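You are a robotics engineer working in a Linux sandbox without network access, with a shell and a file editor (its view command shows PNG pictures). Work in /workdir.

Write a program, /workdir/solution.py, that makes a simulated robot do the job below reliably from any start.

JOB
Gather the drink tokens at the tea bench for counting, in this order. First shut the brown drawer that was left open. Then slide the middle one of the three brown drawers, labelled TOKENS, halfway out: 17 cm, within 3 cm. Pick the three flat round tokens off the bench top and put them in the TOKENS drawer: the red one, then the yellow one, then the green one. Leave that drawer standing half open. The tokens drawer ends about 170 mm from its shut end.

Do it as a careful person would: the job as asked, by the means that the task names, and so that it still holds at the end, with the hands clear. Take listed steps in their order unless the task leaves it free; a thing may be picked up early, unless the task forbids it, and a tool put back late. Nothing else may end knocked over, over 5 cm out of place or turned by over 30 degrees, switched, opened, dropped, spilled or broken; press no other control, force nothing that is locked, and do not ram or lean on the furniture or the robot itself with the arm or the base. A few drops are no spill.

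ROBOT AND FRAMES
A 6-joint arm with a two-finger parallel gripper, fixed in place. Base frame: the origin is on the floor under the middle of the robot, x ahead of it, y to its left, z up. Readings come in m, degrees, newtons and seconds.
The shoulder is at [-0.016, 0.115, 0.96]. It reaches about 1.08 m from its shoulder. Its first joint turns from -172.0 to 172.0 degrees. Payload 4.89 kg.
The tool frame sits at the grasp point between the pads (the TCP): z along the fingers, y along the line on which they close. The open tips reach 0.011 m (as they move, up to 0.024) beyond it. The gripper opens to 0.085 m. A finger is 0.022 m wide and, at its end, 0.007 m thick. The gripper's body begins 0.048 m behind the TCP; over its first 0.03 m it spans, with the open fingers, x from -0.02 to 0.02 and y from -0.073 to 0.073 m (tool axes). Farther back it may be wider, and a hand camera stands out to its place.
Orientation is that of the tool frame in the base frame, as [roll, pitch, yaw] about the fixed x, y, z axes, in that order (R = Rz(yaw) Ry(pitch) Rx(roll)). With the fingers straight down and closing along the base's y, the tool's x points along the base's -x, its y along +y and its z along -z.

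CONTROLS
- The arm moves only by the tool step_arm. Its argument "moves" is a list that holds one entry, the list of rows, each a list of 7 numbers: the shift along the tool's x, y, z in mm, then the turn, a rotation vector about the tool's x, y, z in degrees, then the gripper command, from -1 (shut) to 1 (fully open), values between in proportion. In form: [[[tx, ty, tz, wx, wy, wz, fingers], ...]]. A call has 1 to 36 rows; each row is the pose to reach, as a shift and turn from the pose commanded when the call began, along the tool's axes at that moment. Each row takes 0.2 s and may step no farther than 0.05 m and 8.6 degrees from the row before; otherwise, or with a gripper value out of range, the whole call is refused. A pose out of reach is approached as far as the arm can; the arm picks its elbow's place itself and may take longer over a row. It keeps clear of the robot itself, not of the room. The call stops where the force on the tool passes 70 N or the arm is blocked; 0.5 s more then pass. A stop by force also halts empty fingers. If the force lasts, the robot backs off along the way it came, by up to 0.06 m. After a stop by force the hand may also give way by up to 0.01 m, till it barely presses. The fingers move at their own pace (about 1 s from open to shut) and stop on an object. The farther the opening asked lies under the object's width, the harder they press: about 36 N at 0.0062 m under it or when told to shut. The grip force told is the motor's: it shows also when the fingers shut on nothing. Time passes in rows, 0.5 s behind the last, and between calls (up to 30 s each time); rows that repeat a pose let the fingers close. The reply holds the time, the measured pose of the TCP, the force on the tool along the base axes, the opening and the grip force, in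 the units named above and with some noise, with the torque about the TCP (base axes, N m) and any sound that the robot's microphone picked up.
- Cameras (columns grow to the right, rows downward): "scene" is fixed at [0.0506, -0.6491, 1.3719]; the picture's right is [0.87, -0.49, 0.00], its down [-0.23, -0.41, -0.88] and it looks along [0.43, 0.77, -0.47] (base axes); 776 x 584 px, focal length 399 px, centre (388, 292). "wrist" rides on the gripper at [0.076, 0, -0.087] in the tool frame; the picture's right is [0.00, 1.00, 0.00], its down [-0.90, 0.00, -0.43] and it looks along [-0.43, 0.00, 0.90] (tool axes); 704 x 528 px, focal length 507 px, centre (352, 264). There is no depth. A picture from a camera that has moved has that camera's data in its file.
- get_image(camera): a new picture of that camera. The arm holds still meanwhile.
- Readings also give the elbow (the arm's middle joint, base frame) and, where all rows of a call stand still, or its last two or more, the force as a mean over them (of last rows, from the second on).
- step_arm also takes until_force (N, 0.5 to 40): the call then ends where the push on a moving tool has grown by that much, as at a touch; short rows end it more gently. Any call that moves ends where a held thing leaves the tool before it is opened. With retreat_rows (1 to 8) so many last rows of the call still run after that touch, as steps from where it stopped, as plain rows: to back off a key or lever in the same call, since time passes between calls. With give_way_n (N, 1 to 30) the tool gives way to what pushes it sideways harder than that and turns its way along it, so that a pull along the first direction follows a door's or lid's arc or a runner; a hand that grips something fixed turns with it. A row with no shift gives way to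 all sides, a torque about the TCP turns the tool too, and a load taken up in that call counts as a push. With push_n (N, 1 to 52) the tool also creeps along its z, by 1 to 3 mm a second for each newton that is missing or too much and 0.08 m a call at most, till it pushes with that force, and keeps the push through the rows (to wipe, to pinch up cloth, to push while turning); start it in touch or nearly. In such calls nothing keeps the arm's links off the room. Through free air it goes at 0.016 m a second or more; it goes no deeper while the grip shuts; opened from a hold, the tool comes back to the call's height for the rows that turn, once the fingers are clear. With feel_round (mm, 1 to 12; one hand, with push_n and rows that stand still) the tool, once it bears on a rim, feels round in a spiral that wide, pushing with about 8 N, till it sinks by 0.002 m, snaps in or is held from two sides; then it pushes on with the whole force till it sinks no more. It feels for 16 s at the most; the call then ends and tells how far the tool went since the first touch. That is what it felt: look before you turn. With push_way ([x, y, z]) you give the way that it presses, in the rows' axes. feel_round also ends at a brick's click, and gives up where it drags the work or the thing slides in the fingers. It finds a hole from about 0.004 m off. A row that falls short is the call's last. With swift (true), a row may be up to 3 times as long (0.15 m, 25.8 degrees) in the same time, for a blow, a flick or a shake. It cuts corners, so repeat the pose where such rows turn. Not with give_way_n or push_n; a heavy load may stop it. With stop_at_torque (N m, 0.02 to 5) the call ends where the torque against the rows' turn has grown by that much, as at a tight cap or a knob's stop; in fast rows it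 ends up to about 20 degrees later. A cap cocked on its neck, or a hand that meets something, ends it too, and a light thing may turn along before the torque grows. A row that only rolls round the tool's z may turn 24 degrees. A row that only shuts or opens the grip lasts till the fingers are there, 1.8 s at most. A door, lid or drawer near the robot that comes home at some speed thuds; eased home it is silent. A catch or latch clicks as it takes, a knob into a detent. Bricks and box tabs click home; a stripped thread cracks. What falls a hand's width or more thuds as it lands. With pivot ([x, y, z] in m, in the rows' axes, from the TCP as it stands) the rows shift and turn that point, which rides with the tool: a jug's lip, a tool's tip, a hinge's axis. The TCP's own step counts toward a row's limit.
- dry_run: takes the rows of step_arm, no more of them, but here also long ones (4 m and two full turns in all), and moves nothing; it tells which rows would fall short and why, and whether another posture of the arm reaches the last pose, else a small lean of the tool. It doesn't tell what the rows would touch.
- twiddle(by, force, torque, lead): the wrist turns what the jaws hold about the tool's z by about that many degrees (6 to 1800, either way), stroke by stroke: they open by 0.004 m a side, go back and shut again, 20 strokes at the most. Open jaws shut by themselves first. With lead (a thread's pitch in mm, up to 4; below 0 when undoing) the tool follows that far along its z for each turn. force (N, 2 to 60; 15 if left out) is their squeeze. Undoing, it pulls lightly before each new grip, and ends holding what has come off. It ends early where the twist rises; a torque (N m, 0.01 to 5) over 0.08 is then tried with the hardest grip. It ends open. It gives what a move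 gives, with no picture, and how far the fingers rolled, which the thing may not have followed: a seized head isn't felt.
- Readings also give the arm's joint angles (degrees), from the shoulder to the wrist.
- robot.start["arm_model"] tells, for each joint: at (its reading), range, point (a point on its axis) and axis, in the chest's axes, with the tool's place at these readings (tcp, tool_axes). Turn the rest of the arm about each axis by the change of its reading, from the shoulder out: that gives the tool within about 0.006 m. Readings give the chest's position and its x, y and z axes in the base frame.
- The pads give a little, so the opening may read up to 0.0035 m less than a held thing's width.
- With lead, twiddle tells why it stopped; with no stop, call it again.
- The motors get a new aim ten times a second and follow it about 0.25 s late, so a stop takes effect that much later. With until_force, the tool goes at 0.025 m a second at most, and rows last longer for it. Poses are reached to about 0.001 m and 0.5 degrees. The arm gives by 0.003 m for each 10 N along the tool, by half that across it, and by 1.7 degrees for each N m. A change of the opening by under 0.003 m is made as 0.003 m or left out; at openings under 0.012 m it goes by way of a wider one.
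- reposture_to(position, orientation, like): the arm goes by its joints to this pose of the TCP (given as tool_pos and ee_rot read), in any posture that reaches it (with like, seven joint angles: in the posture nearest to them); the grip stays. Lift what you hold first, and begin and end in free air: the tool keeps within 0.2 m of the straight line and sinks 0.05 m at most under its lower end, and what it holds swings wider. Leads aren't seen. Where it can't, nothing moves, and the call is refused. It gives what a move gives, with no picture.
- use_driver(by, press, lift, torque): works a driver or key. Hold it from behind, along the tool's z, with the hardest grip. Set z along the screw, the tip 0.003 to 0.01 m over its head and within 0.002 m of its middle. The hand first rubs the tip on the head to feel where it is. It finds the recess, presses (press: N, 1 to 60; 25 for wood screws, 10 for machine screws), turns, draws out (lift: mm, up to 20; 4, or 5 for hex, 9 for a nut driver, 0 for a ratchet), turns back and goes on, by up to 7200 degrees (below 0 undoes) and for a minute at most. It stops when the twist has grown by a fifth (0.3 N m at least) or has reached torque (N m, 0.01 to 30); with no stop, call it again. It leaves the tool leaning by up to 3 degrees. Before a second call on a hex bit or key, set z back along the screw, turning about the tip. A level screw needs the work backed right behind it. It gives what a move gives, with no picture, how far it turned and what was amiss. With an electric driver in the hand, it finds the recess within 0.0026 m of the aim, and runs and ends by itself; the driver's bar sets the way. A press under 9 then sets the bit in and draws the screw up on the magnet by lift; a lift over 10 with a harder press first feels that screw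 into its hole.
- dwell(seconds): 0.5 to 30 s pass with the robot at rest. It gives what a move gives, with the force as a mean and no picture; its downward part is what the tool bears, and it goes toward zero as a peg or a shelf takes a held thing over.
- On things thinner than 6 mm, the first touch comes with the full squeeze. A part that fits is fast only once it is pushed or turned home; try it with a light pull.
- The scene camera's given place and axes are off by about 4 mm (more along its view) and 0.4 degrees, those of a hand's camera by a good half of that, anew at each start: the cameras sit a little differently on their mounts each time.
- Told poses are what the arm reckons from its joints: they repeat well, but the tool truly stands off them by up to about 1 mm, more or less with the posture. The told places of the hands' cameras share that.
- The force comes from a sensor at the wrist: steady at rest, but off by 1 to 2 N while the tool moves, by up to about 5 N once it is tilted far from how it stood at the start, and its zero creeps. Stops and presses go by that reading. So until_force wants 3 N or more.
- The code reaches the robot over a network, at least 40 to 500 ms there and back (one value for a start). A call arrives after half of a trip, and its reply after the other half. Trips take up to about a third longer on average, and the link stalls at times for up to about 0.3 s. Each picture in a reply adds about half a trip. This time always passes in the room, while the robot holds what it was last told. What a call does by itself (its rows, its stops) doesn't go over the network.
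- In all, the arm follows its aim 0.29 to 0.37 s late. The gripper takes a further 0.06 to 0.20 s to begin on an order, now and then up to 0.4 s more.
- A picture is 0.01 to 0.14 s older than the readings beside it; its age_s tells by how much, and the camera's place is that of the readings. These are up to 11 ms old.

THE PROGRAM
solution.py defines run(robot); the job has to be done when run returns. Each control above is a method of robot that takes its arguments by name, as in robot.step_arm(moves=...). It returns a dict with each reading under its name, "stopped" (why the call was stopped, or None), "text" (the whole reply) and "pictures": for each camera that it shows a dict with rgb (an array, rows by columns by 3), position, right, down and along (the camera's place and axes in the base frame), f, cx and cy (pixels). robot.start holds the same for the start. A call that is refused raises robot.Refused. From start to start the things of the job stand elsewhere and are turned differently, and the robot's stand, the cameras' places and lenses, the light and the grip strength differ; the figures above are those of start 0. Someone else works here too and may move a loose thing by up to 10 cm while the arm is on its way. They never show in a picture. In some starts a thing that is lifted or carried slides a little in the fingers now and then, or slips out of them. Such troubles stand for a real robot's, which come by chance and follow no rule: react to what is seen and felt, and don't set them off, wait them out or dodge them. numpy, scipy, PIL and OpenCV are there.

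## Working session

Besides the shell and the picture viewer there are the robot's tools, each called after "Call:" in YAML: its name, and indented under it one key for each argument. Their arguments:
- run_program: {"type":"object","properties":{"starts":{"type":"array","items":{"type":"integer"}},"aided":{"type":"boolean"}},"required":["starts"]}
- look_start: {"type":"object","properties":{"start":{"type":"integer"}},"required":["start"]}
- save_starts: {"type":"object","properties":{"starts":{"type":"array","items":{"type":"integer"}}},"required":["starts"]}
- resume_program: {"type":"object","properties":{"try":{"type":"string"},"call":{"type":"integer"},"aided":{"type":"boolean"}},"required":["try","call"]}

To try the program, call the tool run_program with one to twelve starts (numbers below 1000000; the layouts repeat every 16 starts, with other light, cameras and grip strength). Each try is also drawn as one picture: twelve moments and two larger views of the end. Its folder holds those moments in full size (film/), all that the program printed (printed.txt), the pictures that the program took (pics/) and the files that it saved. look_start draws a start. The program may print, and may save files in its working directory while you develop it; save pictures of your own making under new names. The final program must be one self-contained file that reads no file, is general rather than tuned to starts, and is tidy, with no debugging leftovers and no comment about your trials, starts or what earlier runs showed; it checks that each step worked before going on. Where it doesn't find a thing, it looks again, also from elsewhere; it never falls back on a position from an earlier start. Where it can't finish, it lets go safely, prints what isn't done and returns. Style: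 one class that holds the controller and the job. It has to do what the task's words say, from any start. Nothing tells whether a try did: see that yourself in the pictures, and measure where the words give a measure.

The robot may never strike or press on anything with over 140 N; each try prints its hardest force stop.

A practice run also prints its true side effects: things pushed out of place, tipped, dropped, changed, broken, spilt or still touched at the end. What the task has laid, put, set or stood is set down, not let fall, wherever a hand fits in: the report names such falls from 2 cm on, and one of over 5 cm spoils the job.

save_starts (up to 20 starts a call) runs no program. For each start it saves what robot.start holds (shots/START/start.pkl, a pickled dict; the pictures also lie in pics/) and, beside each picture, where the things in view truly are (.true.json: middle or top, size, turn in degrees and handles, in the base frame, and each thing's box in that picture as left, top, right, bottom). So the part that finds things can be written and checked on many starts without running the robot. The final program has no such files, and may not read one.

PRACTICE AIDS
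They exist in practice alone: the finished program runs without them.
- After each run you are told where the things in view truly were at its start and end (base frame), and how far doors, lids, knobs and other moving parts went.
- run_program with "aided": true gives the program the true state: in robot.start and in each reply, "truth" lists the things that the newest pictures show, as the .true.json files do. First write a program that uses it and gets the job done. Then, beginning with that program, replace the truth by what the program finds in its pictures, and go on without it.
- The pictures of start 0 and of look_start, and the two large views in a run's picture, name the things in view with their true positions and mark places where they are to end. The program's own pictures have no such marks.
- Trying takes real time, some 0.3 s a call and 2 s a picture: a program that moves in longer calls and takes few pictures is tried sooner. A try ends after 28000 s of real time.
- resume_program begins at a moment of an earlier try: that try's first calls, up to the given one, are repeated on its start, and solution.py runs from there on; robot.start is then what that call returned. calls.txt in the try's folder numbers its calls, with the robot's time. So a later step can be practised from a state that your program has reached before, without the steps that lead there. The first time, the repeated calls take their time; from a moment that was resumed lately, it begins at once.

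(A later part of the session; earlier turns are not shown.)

View /workdir/pics/scenes0.png

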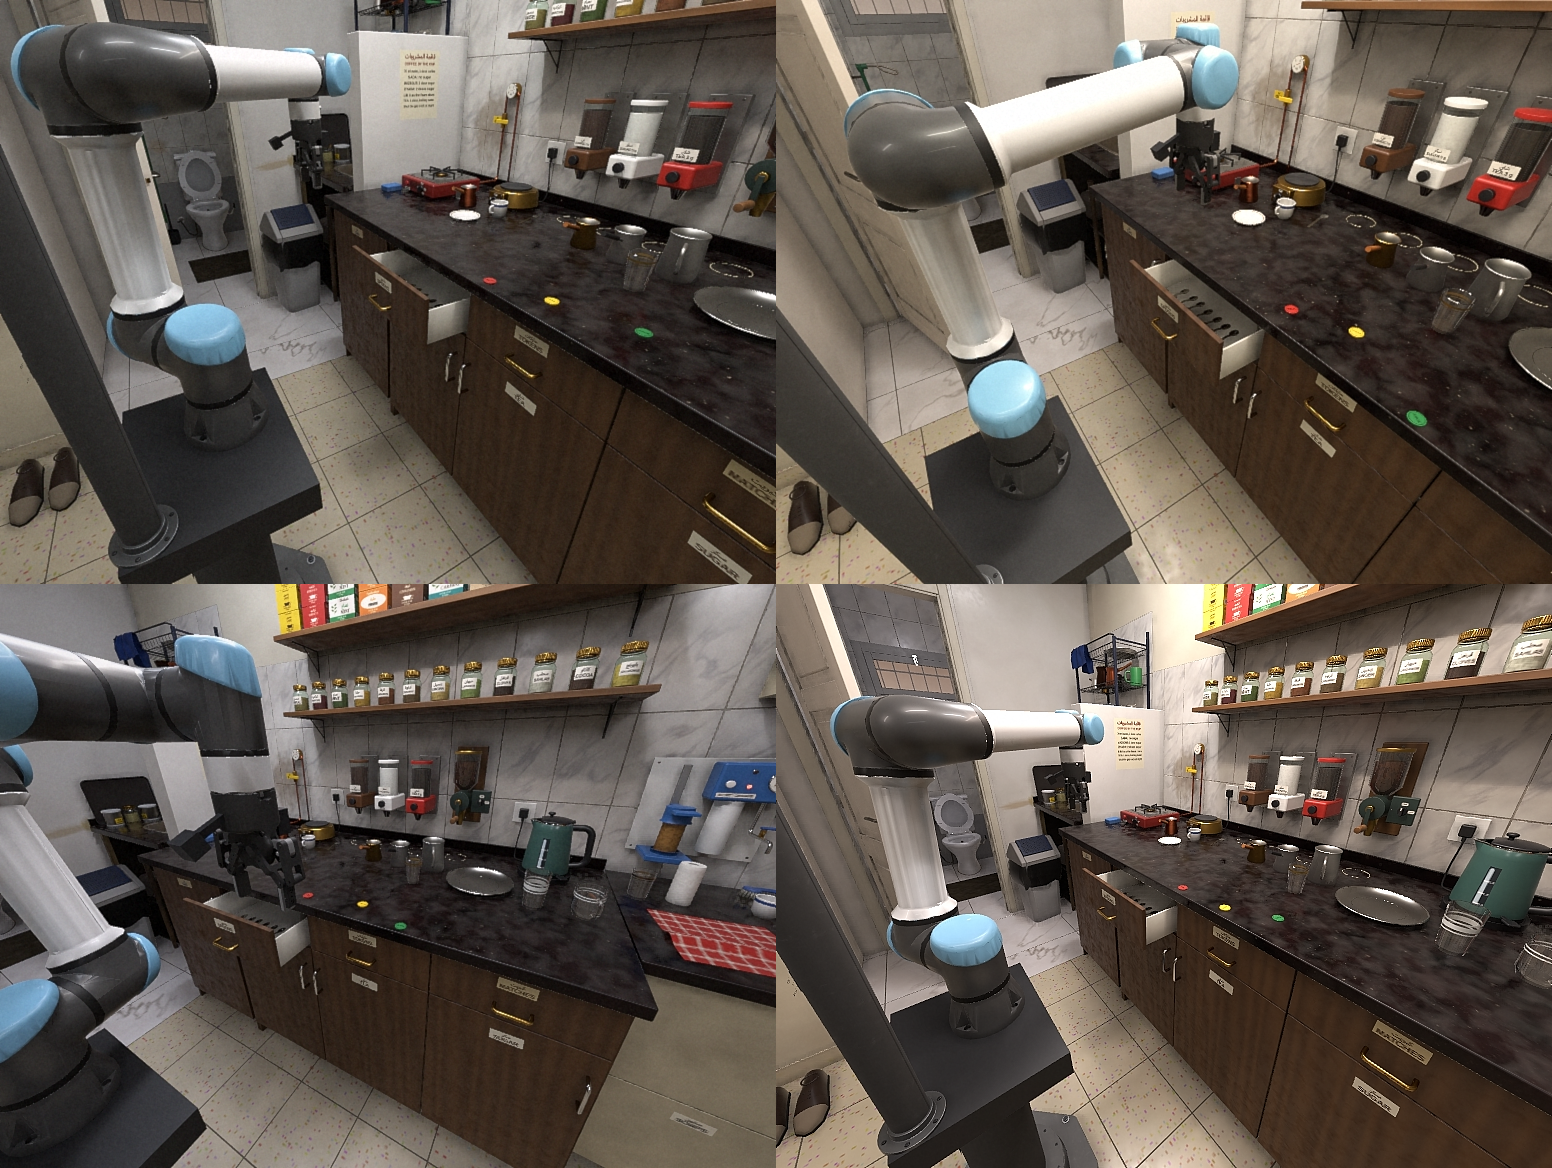

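View /workdir/pics/wrists.png

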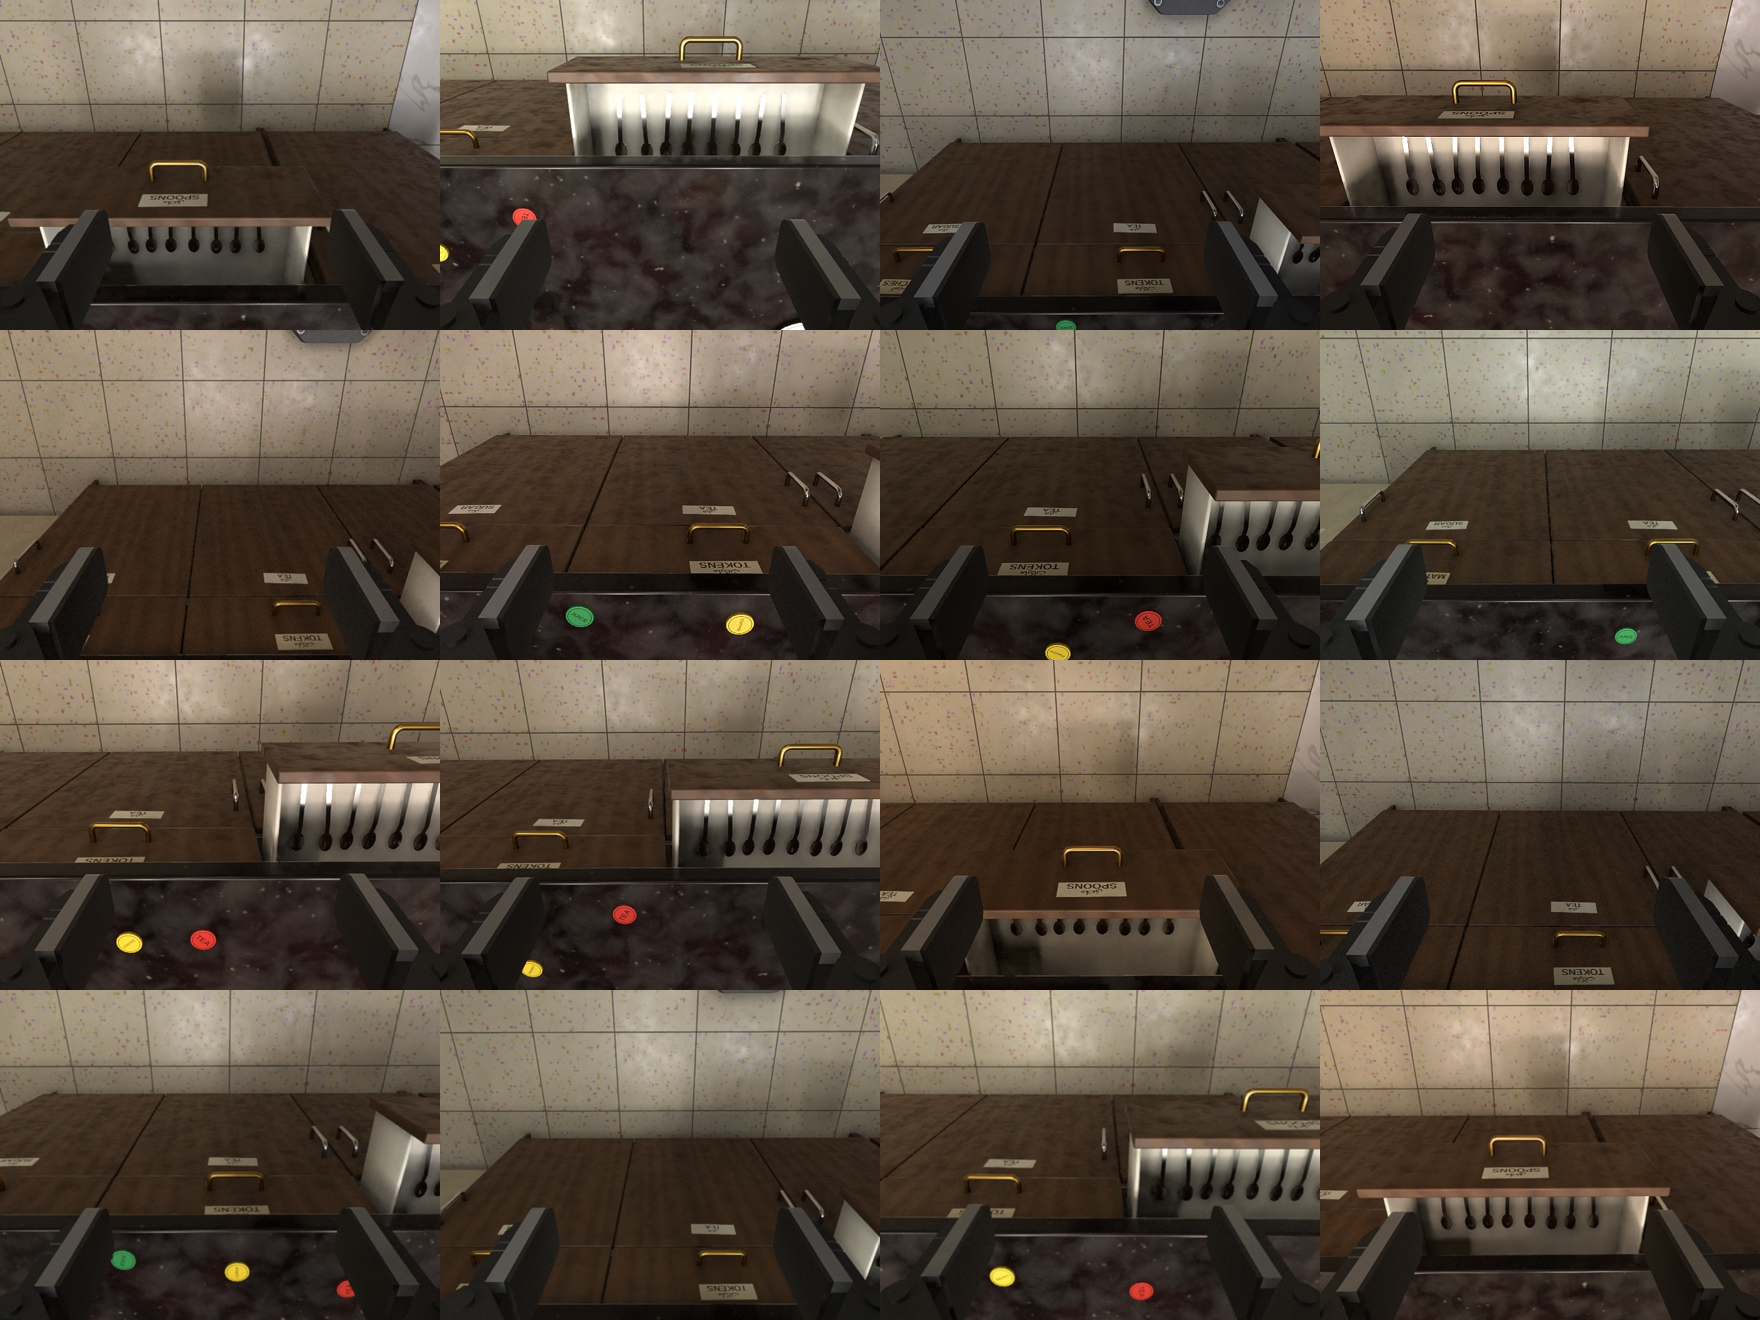

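View /workdir/pics/scenes1.png

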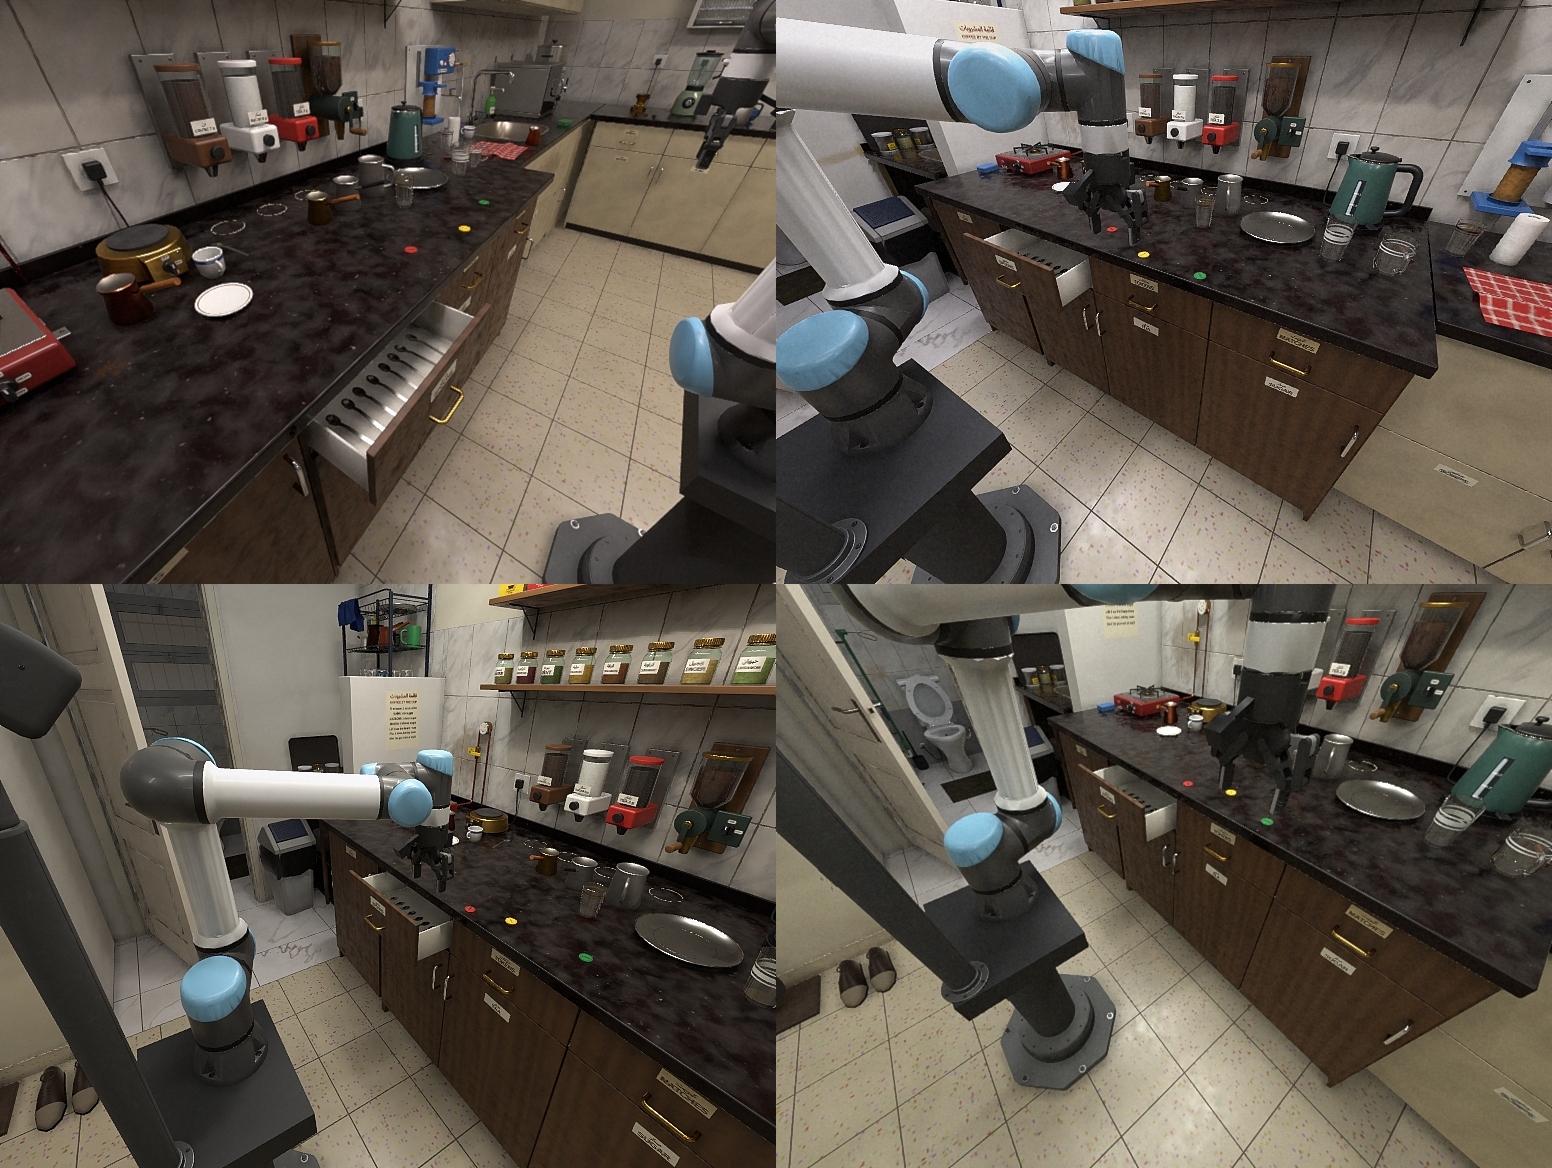

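View /workdir/pics/scenes3.png

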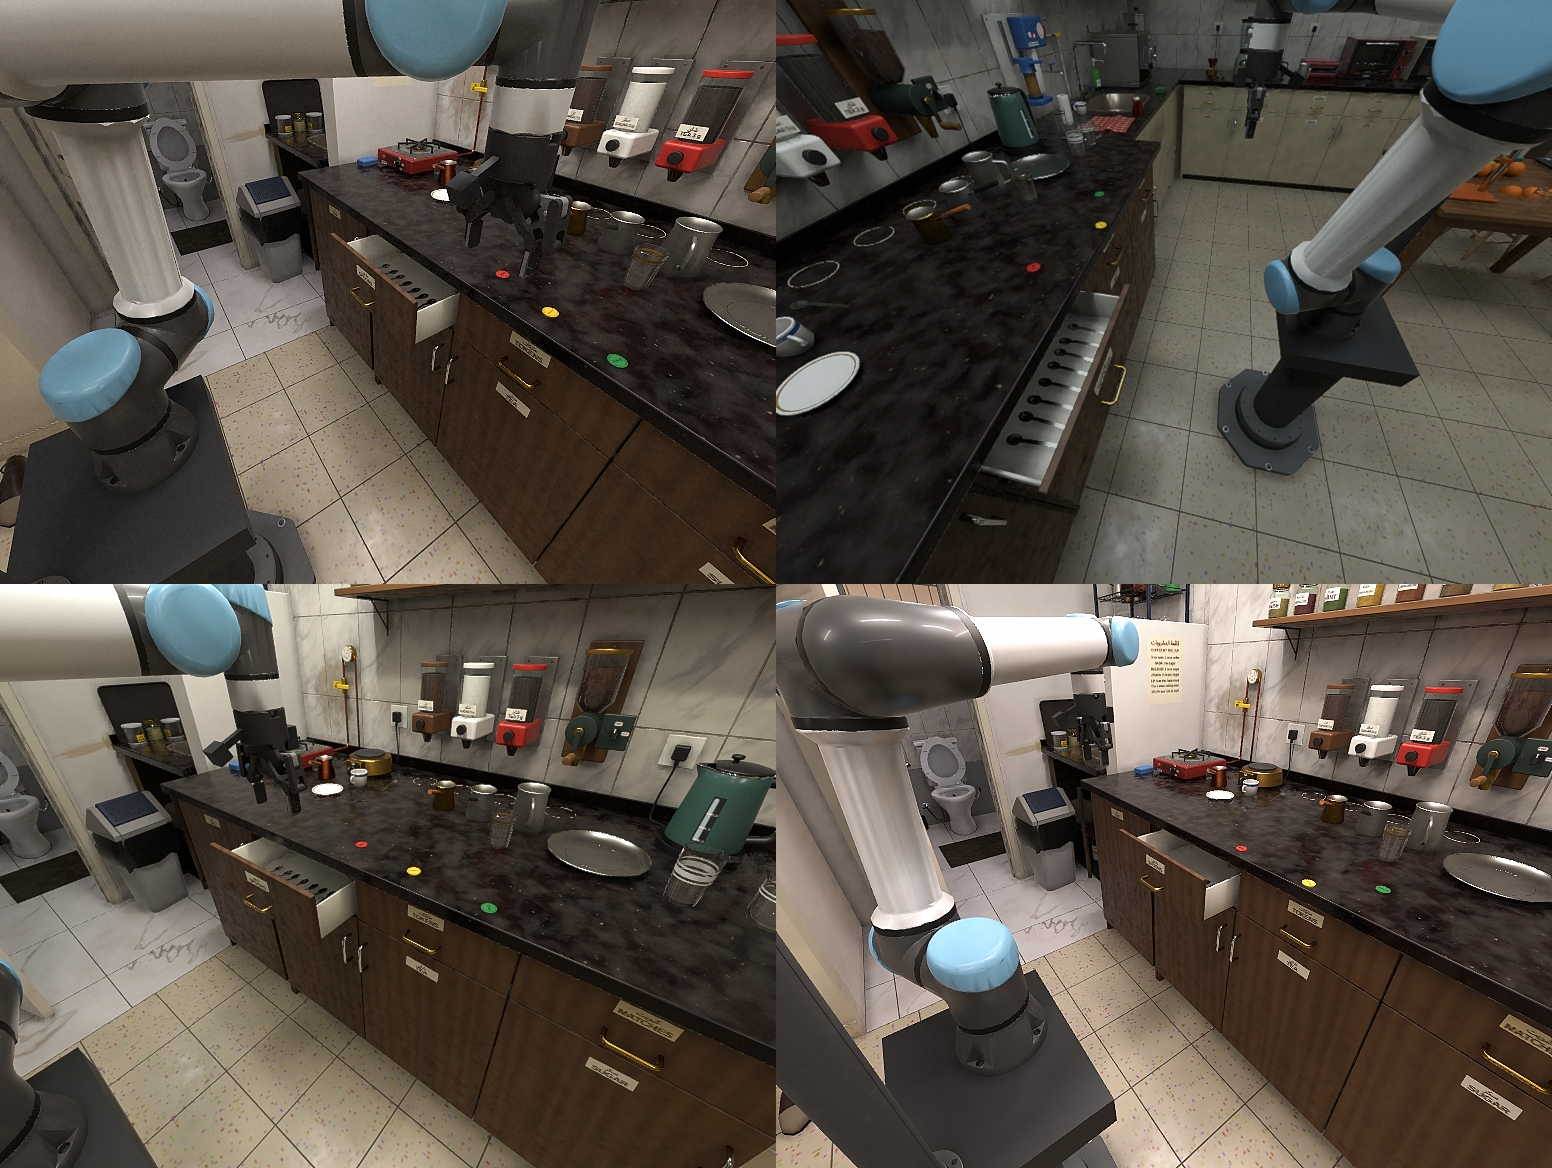

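```bash
cd /workdir; cat > util.py <<'EOF'
import pickle, json, numpy as np
from PIL import Image
def load(s):
    return pickle.load(open(f'shots/{s}/start.pkl','rb'))
def ray(c,u,v):
    return np.array(c['along'])+(u-c['cx'])/c['f']*np.array(c['right'])+(v-c['cy'])/c['f']*np.array(c['down'])
def hit(c,u,v,ax,val):
    r=ray(c,u,v); p=np.array(c['position']); return p+r*(val-p[ax])/r[ax]
def proj(c,P):
    d=np.array(P)-np.array(c['position']); z=d@np.array(c['along'])
    return np.stack([c['cx']+c['f']*(d@np.array(c['right']))/z, c['cy']+c['f']*(d@np.array(c['down']))/z],-1)
def loadpic(path):
    c=json.load(open(path.replace('.png','.json'))); c={k:(np.array(v) if isinstance(v,list) else v) for k,v in c.items()}
    c['rgb']=np.array(Image.open(path).convert('RGB')); return c
def crop(c,box,scale=4,gamma=0.6):
    a=c['rgb'][box[1]:box[3],box[0]:box[2]]
    a=(255*(a/255.)**gamma).astype(np.uint8)
    return Image.fromarray(a).resize((a.shape[1]*scale,a.shape[0]*scale),Image.BICUBIC)
EOF
python3 -c "
from util import *
im=Image.new('RGB',(1800,1300))
im.paste(crop(load(2)['pictures']['scene'],(160,150,330,350),4),(0,0))
im.paste(crop(load(7)['pictures']['scene'],(420,30,570,250),4),(680,0))
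im.paste(crop(load(4)['pictures']['scene'],(670,40,776,190),4),(1300,0))
im.paste(crop(load(13)['pictures']['scene'],(440,10,540,150),4),(1300,620))
im.paste(crop(load(14)['pictures']['scene'],(200,250,400,370),4),(0,810))
im.save('pics/grip.png')
"
```

```text
(no output)
```

View /workdir/pics/grip.png

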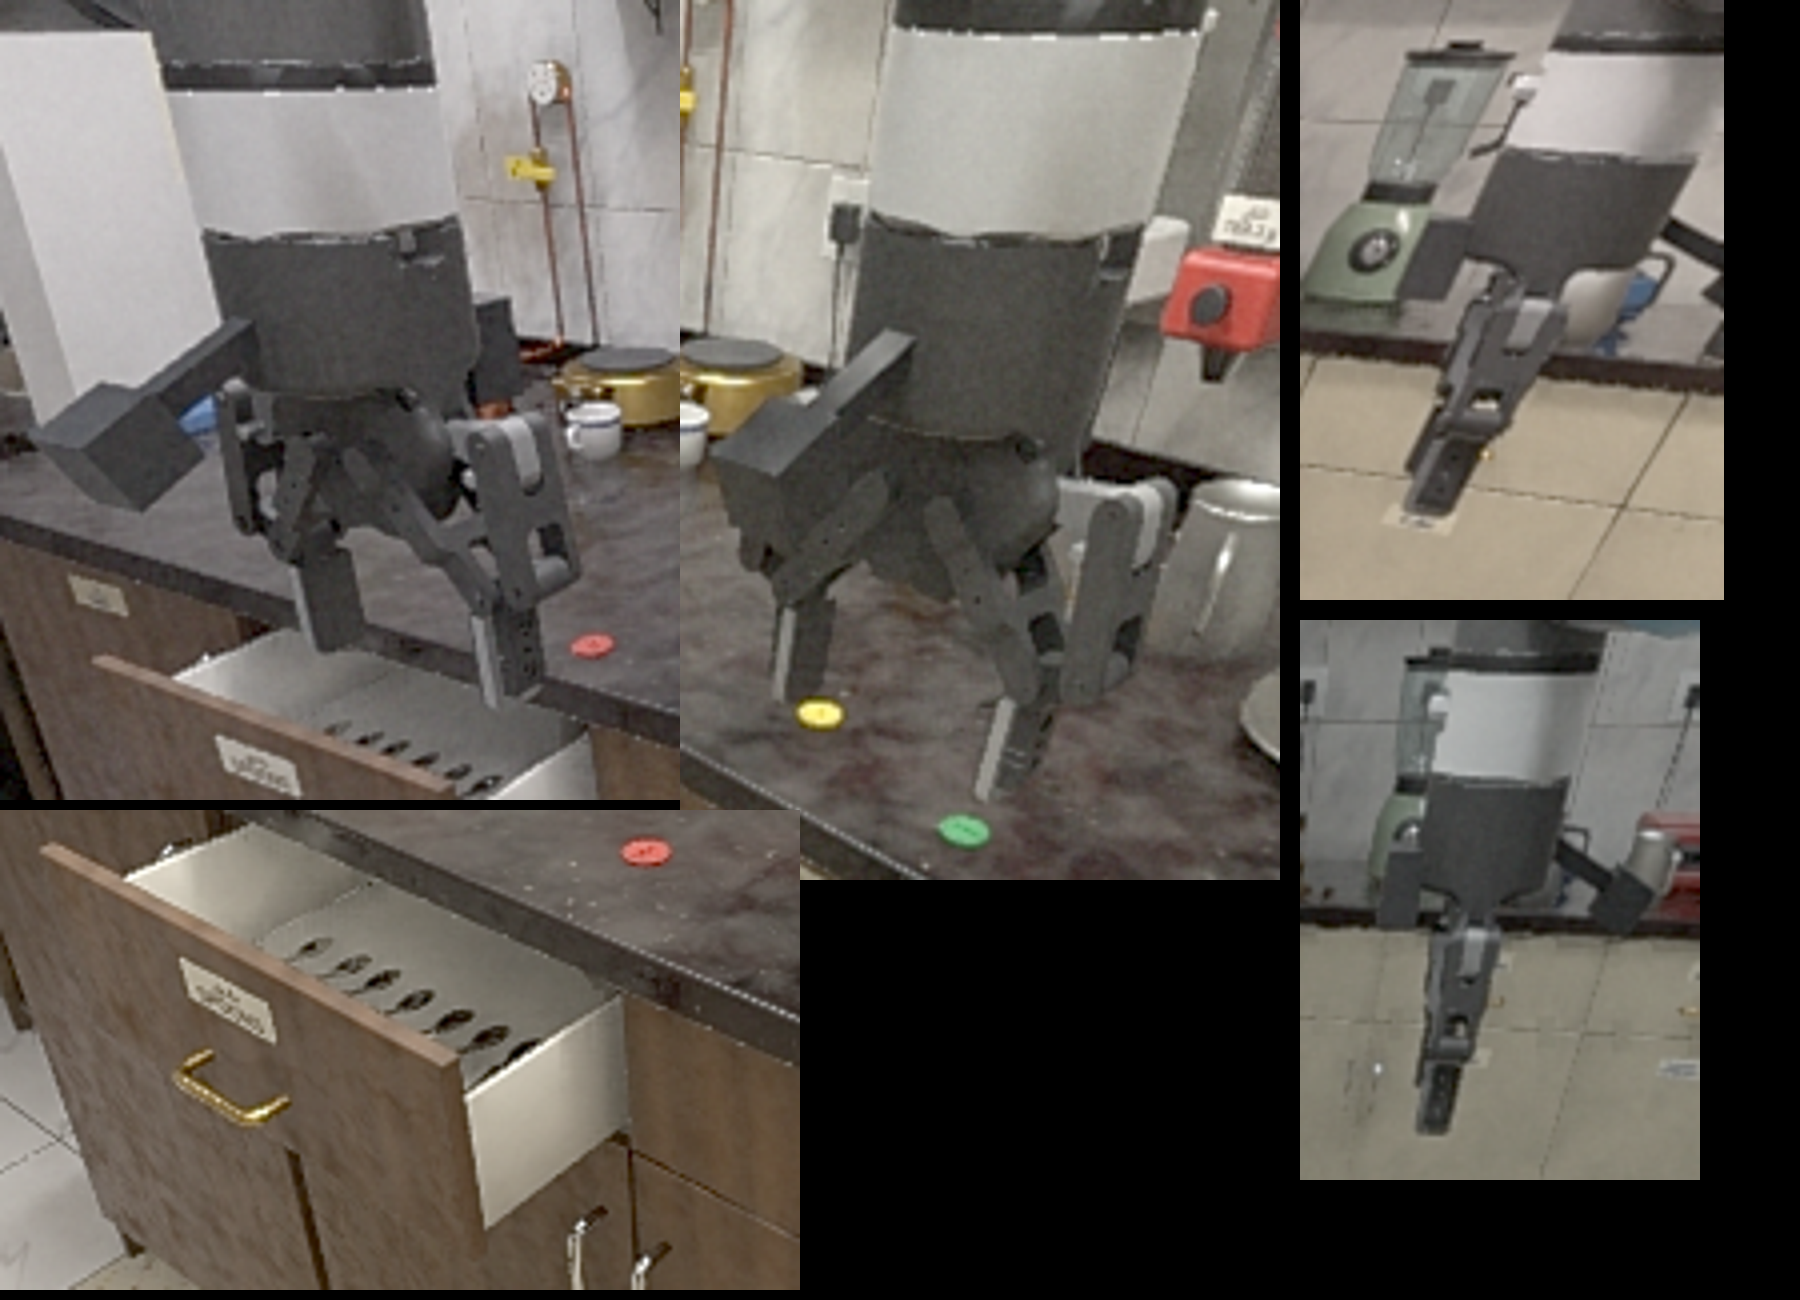

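```bash
cd /workdir; python3 -c "
from util import *
np.set_printoptions(precision=3,suppress=True)
c=load(14)['pictures']['scene']
f=lambda x,y:(200+x/4,250+(y-810)/4)
# handle at .6,.271,.762
for name,p in dict(ftl=(42,848),ftr=(440,1063),fbr=(478,1250)).items():
    for X in (0.635,0.64): print(name,hit(c,*f(*p),0,X))
for name,p in dict(sidetop=(468,1100),sidebot=(486,1226),lefttop=(126,878)).items():
    print(name,hit(c,*f(*p),0,0.655))
for name,p in dict(sidetopb=(622,992),sidebotb=(627,1130),lefttopb=(250,826)).items():
    print(name,hit(c,*f(*p),0,0.80))
for name,p in dict(floorleft=(300,915),floorleft2=(370,880)).items():
    for Y in (0.44,0.45,0.46): print(name,hit(c,*f(*p),1,Y))
print(proj(c,[0.6,0.271,0.762])*4-[800,1000-810])
c=load(13)['pictures']['scene']; d=load(13); print(d['tool_pos'])
f=lambda x,y:(440+(x-1300)/4,10+(y-620)/4)
T=np.array(d['tool_pos'])
for name,p in dict(tip=(1435,1133),cam1=(1655,890),cam2=(1625,930),cam3=(1590,910),cam4=(1620,865),br=(1560,850),boxl=(1385,850),boxl2=(1378,925),bodyl=(1428,785),bodyr=(1567,785),bl=(1420,895),brr=(1555,895),top_l=(1452,675),top_r=(1597,675)).items():
    print(name,hit(c,*f(*p),1,T[1])-T)
"
```

```text
ftl [0.635 0.47  0.882]
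ftl [0.64  0.482 0.876]
ftr [0.635 0.042 0.877]
ftr [0.64  0.049 0.871]
fbr [0.635 0.033 0.731]
fbr [0.64  0.039 0.723]
sidetop [0.655 0.047 0.834]
sidebot [0.655 0.047 0.729]
lefttop [0.655 0.397 0.872]
sidetopb [0.8   0.048 0.835]
sidebotb [0.8   0.052 0.711]
lefttopb [0.8   0.461 0.835]
floorleft [0.816 0.44  0.748]
floorleft [0.822 0.45  0.741]
floorleft [0.829 0.46  0.735]
floorleft2 [0.893 0.44  0.748]
floorleft2 [0.901 0.45  0.741]
floorleft2 [0.908 0.46  0.735]
[ 197.757 1099.741]
[0.3351, -0.2985, 1.1534]
tip [-0.005  0.    -0.021]
cam1 [-0.095  0.     0.108]
cam2 [-0.086  0.     0.089]
cam3 [-0.063  0.     0.098]
cam4 [-0.073  0.     0.118]
br [-0.039  0.     0.123]
boxl [0.056 0.    0.121]
boxl2 [0.053 0.    0.087]
bodyl [0.039 0.    0.149]
bodyr [-0.034  0.     0.15 ]
bl [0.032 0.    0.102]
brr [-0.042  0.     0.104]
top_l [0.036 0.    0.191]
top_r [-0.035  0.     0.191]
```

```bash
cd /workdir; cat > base.py <<'EOF'
import numpy as np
from scipy.spatial.transform import Rotation as Rot

DOWN = np.diag([-1.0, 1.0, -1.0])
def rot(axis, deg):
    return Rot.from_rotvec(np.radians(deg) * np.eye(3)["xyz".index(axis)]).as_matrix()

class Arm:
    def __init__(self, robot):
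        self.robot = robot
        self.r = robot.start
        self.grip = 2*min(self.r["finger_gap"],0.085)/0.085-1
    @property
    def pos(self): return np.array(self.r["tool_pos"])
    @property
    def R(self): return Rot.from_euler("xyz", self.r["ee_rot"], degrees=True).as_matrix()
    def show(self, tag):
        r = self.r
        print(tag, 't', r["clock"], r["tool_pos"], r["ee_rot"], 'F', r["force"], 'T', r["ft_torque"], 'gap', r["finger_gap"], r["grip_force"], 'q', r["joint angles"], 'STOP', r["stopped"], list(r["pictures"]))
    def rows(self, pos, R, step=0.04, turn=8.0):
        p0, R0 = self.pos, self.R
        d = R0.T @ (np.array(pos) - p0)
        w = Rot.from_matrix(R0.T @ R).as_rotvec(degrees=True)
        n = int(max(1, np.ceil(np.linalg.norm(d) / step), np.ceil(np.linalg.norm(w) / turn)))
        n = min(n, 36)
        return [[*map(float, d * 1000 * k / n), *map(float, w * k / n), self.grip] for k in range(1, n + 1)]
    def move(self, pos, R=None, gap=None, step=0.04, tag='move', **kw):
        if gap is not None: self.grip = float(2*gap/0.085-1)
        R = self.R if R is None else R
        self.r = self.robot.step_arm(moves=[self.rows(pos, R, step)], **kw)
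        self.show(tag)
        return self.r
    def shift(self, d, step=0.04, **kw):
        return self.move(self.pos + d, self.R, step=step, **kw)
    def fingers(self, gap, n=1):
        self.grip = float(2*gap/0.085-1)
        self.r = self.robot.step_arm(moves=[[[0,0,0,0,0,0,self.grip]]*n])
        self.show('fingers')
    def look(self, cam='wrist'):
        r = self.robot.get_image(camera=cam)
        self.pic = r
        return r["pictures"][cam]
EOF
cat > ex1.py <<'EOF'

def run(robot):
    a = Arm(robot)
    T = {t['name']: t for t in robot.start['truth']}
    hs = np.array(T['spoons drawer']['handles'][0]); ht = np.array(T['tokens drawer']['handles'][0])
    a.move([0.38, 0.0, 1.15], rot('y', -20) @ DOWN)
    print(a.r['text']); print(a.r.keys())
    a.look(); print(a.pic['text']); print(a.pic.keys())
    a.move([0.38, -0.3, 1.15], rot('y', -20) @ DOWN); a.look()
    a.move([0.38, 0.3, 1.0], rot('y', -20) @ DOWN); a.look()
    G = rot('y', -55) @ DOWN @ rot('z', 90)
    a.move(hs - 0.10 * G[:, 2], G, gap=0.04); a.look(); a.look('scene')
    a.move(hs - 0.0 * G[:, 2], G, until_force=6); a.look(); a.look('scene')
    a.fingers(0.0); print(a.r['text']); a.look()
    a.shift([0.12, 0, 0], step=0.015); print(a.r['text'])
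    a.shift([0.05, 0, 0], step=0.003, until_force=15); print(a.r['text']); a.look(); a.look('scene')
    a.fingers(0.0, 3); print(a.r['text'])
    a.fingers(0.04)
    a.shift(-0.12 * G[:, 2]); a.look()
    a.move(ht - 0.12 * G[:, 2], G); a.look()
    a.move(ht, G, until_force=6); a.look(); a.look('scene')
    a.fingers(0.0)
    a.shift([-0.02, 0, 0], step=0.005)
    a.shift([-0.15, 0, 0], step=0.015); print(a.r['text']); a.look(); a.look('scene')
    a.fingers(0.0, 3)
    a.fingers(0.04)
    a.shift(-0.06 * G[:, 2]); a.look()
    a.move([0.42, ht[1], 1.05], DOWN, gap=0.085); a.look(); a.look('scene')
    a.move([0.60, ht[1], 1.0], DOWN); a.look()
    a.move([0.70, ht[1], 1.0], DOWN); a.look()
    a.move([0.50, ht[1], 0.95], rot('y', -35) @ DOWN); a.look()
    a.move([0.55, ht[1]-0.35, 0.95], DOWN); 
    a.move([0.60, ht[1]-0.35, 0.86], rot('x', 40) @ rot('z', 90) @ DOWN); a.look(); a.look('scene')
EOF
cat base.py ex1.py > solution.py
```

```text
(no output)
```

Call:
run_program:
  starts: [0]
  aided: true

```text
start 0: the program ran to its end; ended at 68 s after 49 calls; force stops 0; side effects: none; picture: runs/002_start0/film.png
truly, at the start (base frame, m): spoons drawer middle [0.728, 0.321, 0.764], slid to 0.15 (shut 0.0, open 0.336); tokens drawer middle [0.878, -0.13, 0.764], slid to 0.0 (shut 0.0, open 0.336); drink token middle [0.728, 0.024, 0.922], turned -49.0 degrees; drink token middle [0.778, -0.129, 0.922], turned -89.0 degrees; drink token middle [0.831, -0.313, 0.922], turned -77.0 degrees
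truly, at the end (base frame, m): spoons drawer middle [0.878, 0.321, 0.764], slid to -0.0 (shut 0.0, open 0.336); tokens drawer middle [0.74, -0.13, 0.764], slid to 0.1382 (shut 0.0, open 0.336); drink token middle [0.778, -0.129, 0.922], turned -89.0 degrees; drink token middle [0.831, -0.313, 0.922], turned -77.0 degrees; matches drawer middle [0.878, -0.581, 0.764], slid to 0.0 (shut 0.0, open 0.336)
truly, parts that move: spoons drawer slides from 0 (shut) to 336 (open) mm: 150 at the start, -0 to 150 on the way, -0 at the end; tokens drawer slides from 0 (shut) to 336 (open) mm: 0 at the start, 0 to 138.2 on the way, 138.2 at the end; coffee cupboard door turns from 0 (shut) to 110 (open) degrees: 0 at the start, 0 to 0 on the way, 0 at the end; tea cupboard door turns from 0 (shut) to 110 (open) degrees: 0 at the start, 0 to 0 on the way, 0 at the end; matches drawer slides from 0 (shut) to 336 (open) mm: 0 at the start, 0 to 0 on the way, 0 at the end
 44.6 [0.6778, -0.1301, 0.7636] [125.1, 0.5, 90.1] F [3.3, -0.2, -2.0] T [-0.22, -0.11, -0.12] gap 0.0096 35.4 q [-34.8, 52.5, 0.0, 125.1, 227.1, 62.4, 67.8] STOP None []
move t 47.1 [0.5589, -0.1301, 0.7636] [125.2, 0.5, 90.0] F [3.1, -2.8, -2.1] T [-0.18, -0.21, 0.08] gap 0.0096 35.6 q [-47.3, 54.5, 0.0, 143.2, 241.7, 53.3, 57.7] STOP None []
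clock: 47.1
tool_pos: [0.5589, -0.1301, 0.7636]
ee_rot: [125.2, 0.5, 90.0]
force: [3.1, -2.8, -2.1]
ft_torque: [-0.18, -0.21, 0.08]
finger_gap: 0.0096
grip_force: 35.6
joint angles: [-47.3, 54.5, 0.0, 143.2, 241.7, 53.3, 57.7]
elbow: [0.3002, -0.2489, 1.2069]
out of reach, approached as far as the arm can: row 9 (row 9: the arm would meet the robot's body; short by 0.004 m and 0.0 degrees)
joints allow a turn about the tool's z of: [110.0, -230.0]
chest position: [0.0, -0.0001, 0.9601]
chest axes: [[1.0, 0.0, -0.0001], [0.0, 1.0, 0.0001], [0.0001, -0.0001, 1.0]]
fingers t 48.8 [0.5588, -0.1301, 0.7636] [125.2, 0.5, 90.0] F [2.7, -3.7, -2.0] T [-0.16, -0.09, 0.05] gap 0.0096 35.8 q [-47.3, 54.4, 0.0, 143.2, 241.6, 53.4, 57.8] STOP None []
fingers t 51.0 [0.5588, -0.1301, 0.7636] [125.2, 0.5, 90.0] F [1.1, 0.6, -2.2] T [-0.04, -0.13, -0.06] gap 0.04 0.1 q [-47.3, 54.4, 0.0, 143.2, 241.6, 53.4, 57.6] STOP None []
move t 52.0 [0.5588, -0.1301, 0.7636] [125.2, 0.5, 90.0] F [1.0, 0.5, -2.0] T [-0.05, -0.11, -0.05] gap 0.04 0.1 q [-47.3, 54.4, 0.0, 143.2, 241.6, 53.4, 57.6] STOP None []
move t 55.7 [0.4197, -0.1298, 1.0503] [-179.9, -0.1, 179.9] F [1.2, 0.5, -1.0] T [-0.06, 0.14, 0.0] gap 0.0852 0.1 q [-40.3, -17.3, 0.0, 118.1, 100.7, 90.1, -40.2] STOP None []
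move t 57.8 [0.6012, -0.1298, 1.0001] [-179.9, -0.3, 179.8] F [0.3, 0.0, -0.3] T [-0.03, 0.01, 0.01] gap 0.0852 0.1 q [-27.3, 10.0, 0.0, 100.4, 110.2, 90.2, -27.1] STOP None []
move t 59.3 [0.6995, -0.1293, 1.0003] [179.7, -0.1, -179.6] F [0.1, 0.8, -0.6] T [-0.15, -0.01, 0.02] gap 0.0852 0.0 q [-23.4, 22.5, 0.0, 83.8, 106.1, 89.7, -23.7] STOP None []
move t 61.6 [0.5, -0.1299, 0.9485] [-179.7, 35.5, -179.8] F [0.7, 1.0, -2.1] T [-0.11, -0.1, -0.04] gap 0.0852 0.1 q [-47.6, -9.4, 0.0, 144.5, 161.0, 64.8, -41.7] STOP None []
move t 64.6 [0.5493, -0.48, 0.9487] [179.6, -0.1, 180.0] F [0.9, 1.2, -0.6] T [-0.18, 0.14, 0.01] gap 0.0852 0.0 q [-55.8, 29.2, 0.0, 81.7, 110.5, 89.9, -55.7] STOP None []
move t 68.0 [0.6003, -0.4804, 0.8599] [-179.8, 40.0, -90.1] F [0.2, 0.2, -0.8] T [0.07, -0.02, 0.03] gap 0.0852 0.1 q [-59.0, 57.5, 0.0, 44.9, 66.8, 70.4, -155.1] STOP None []
```

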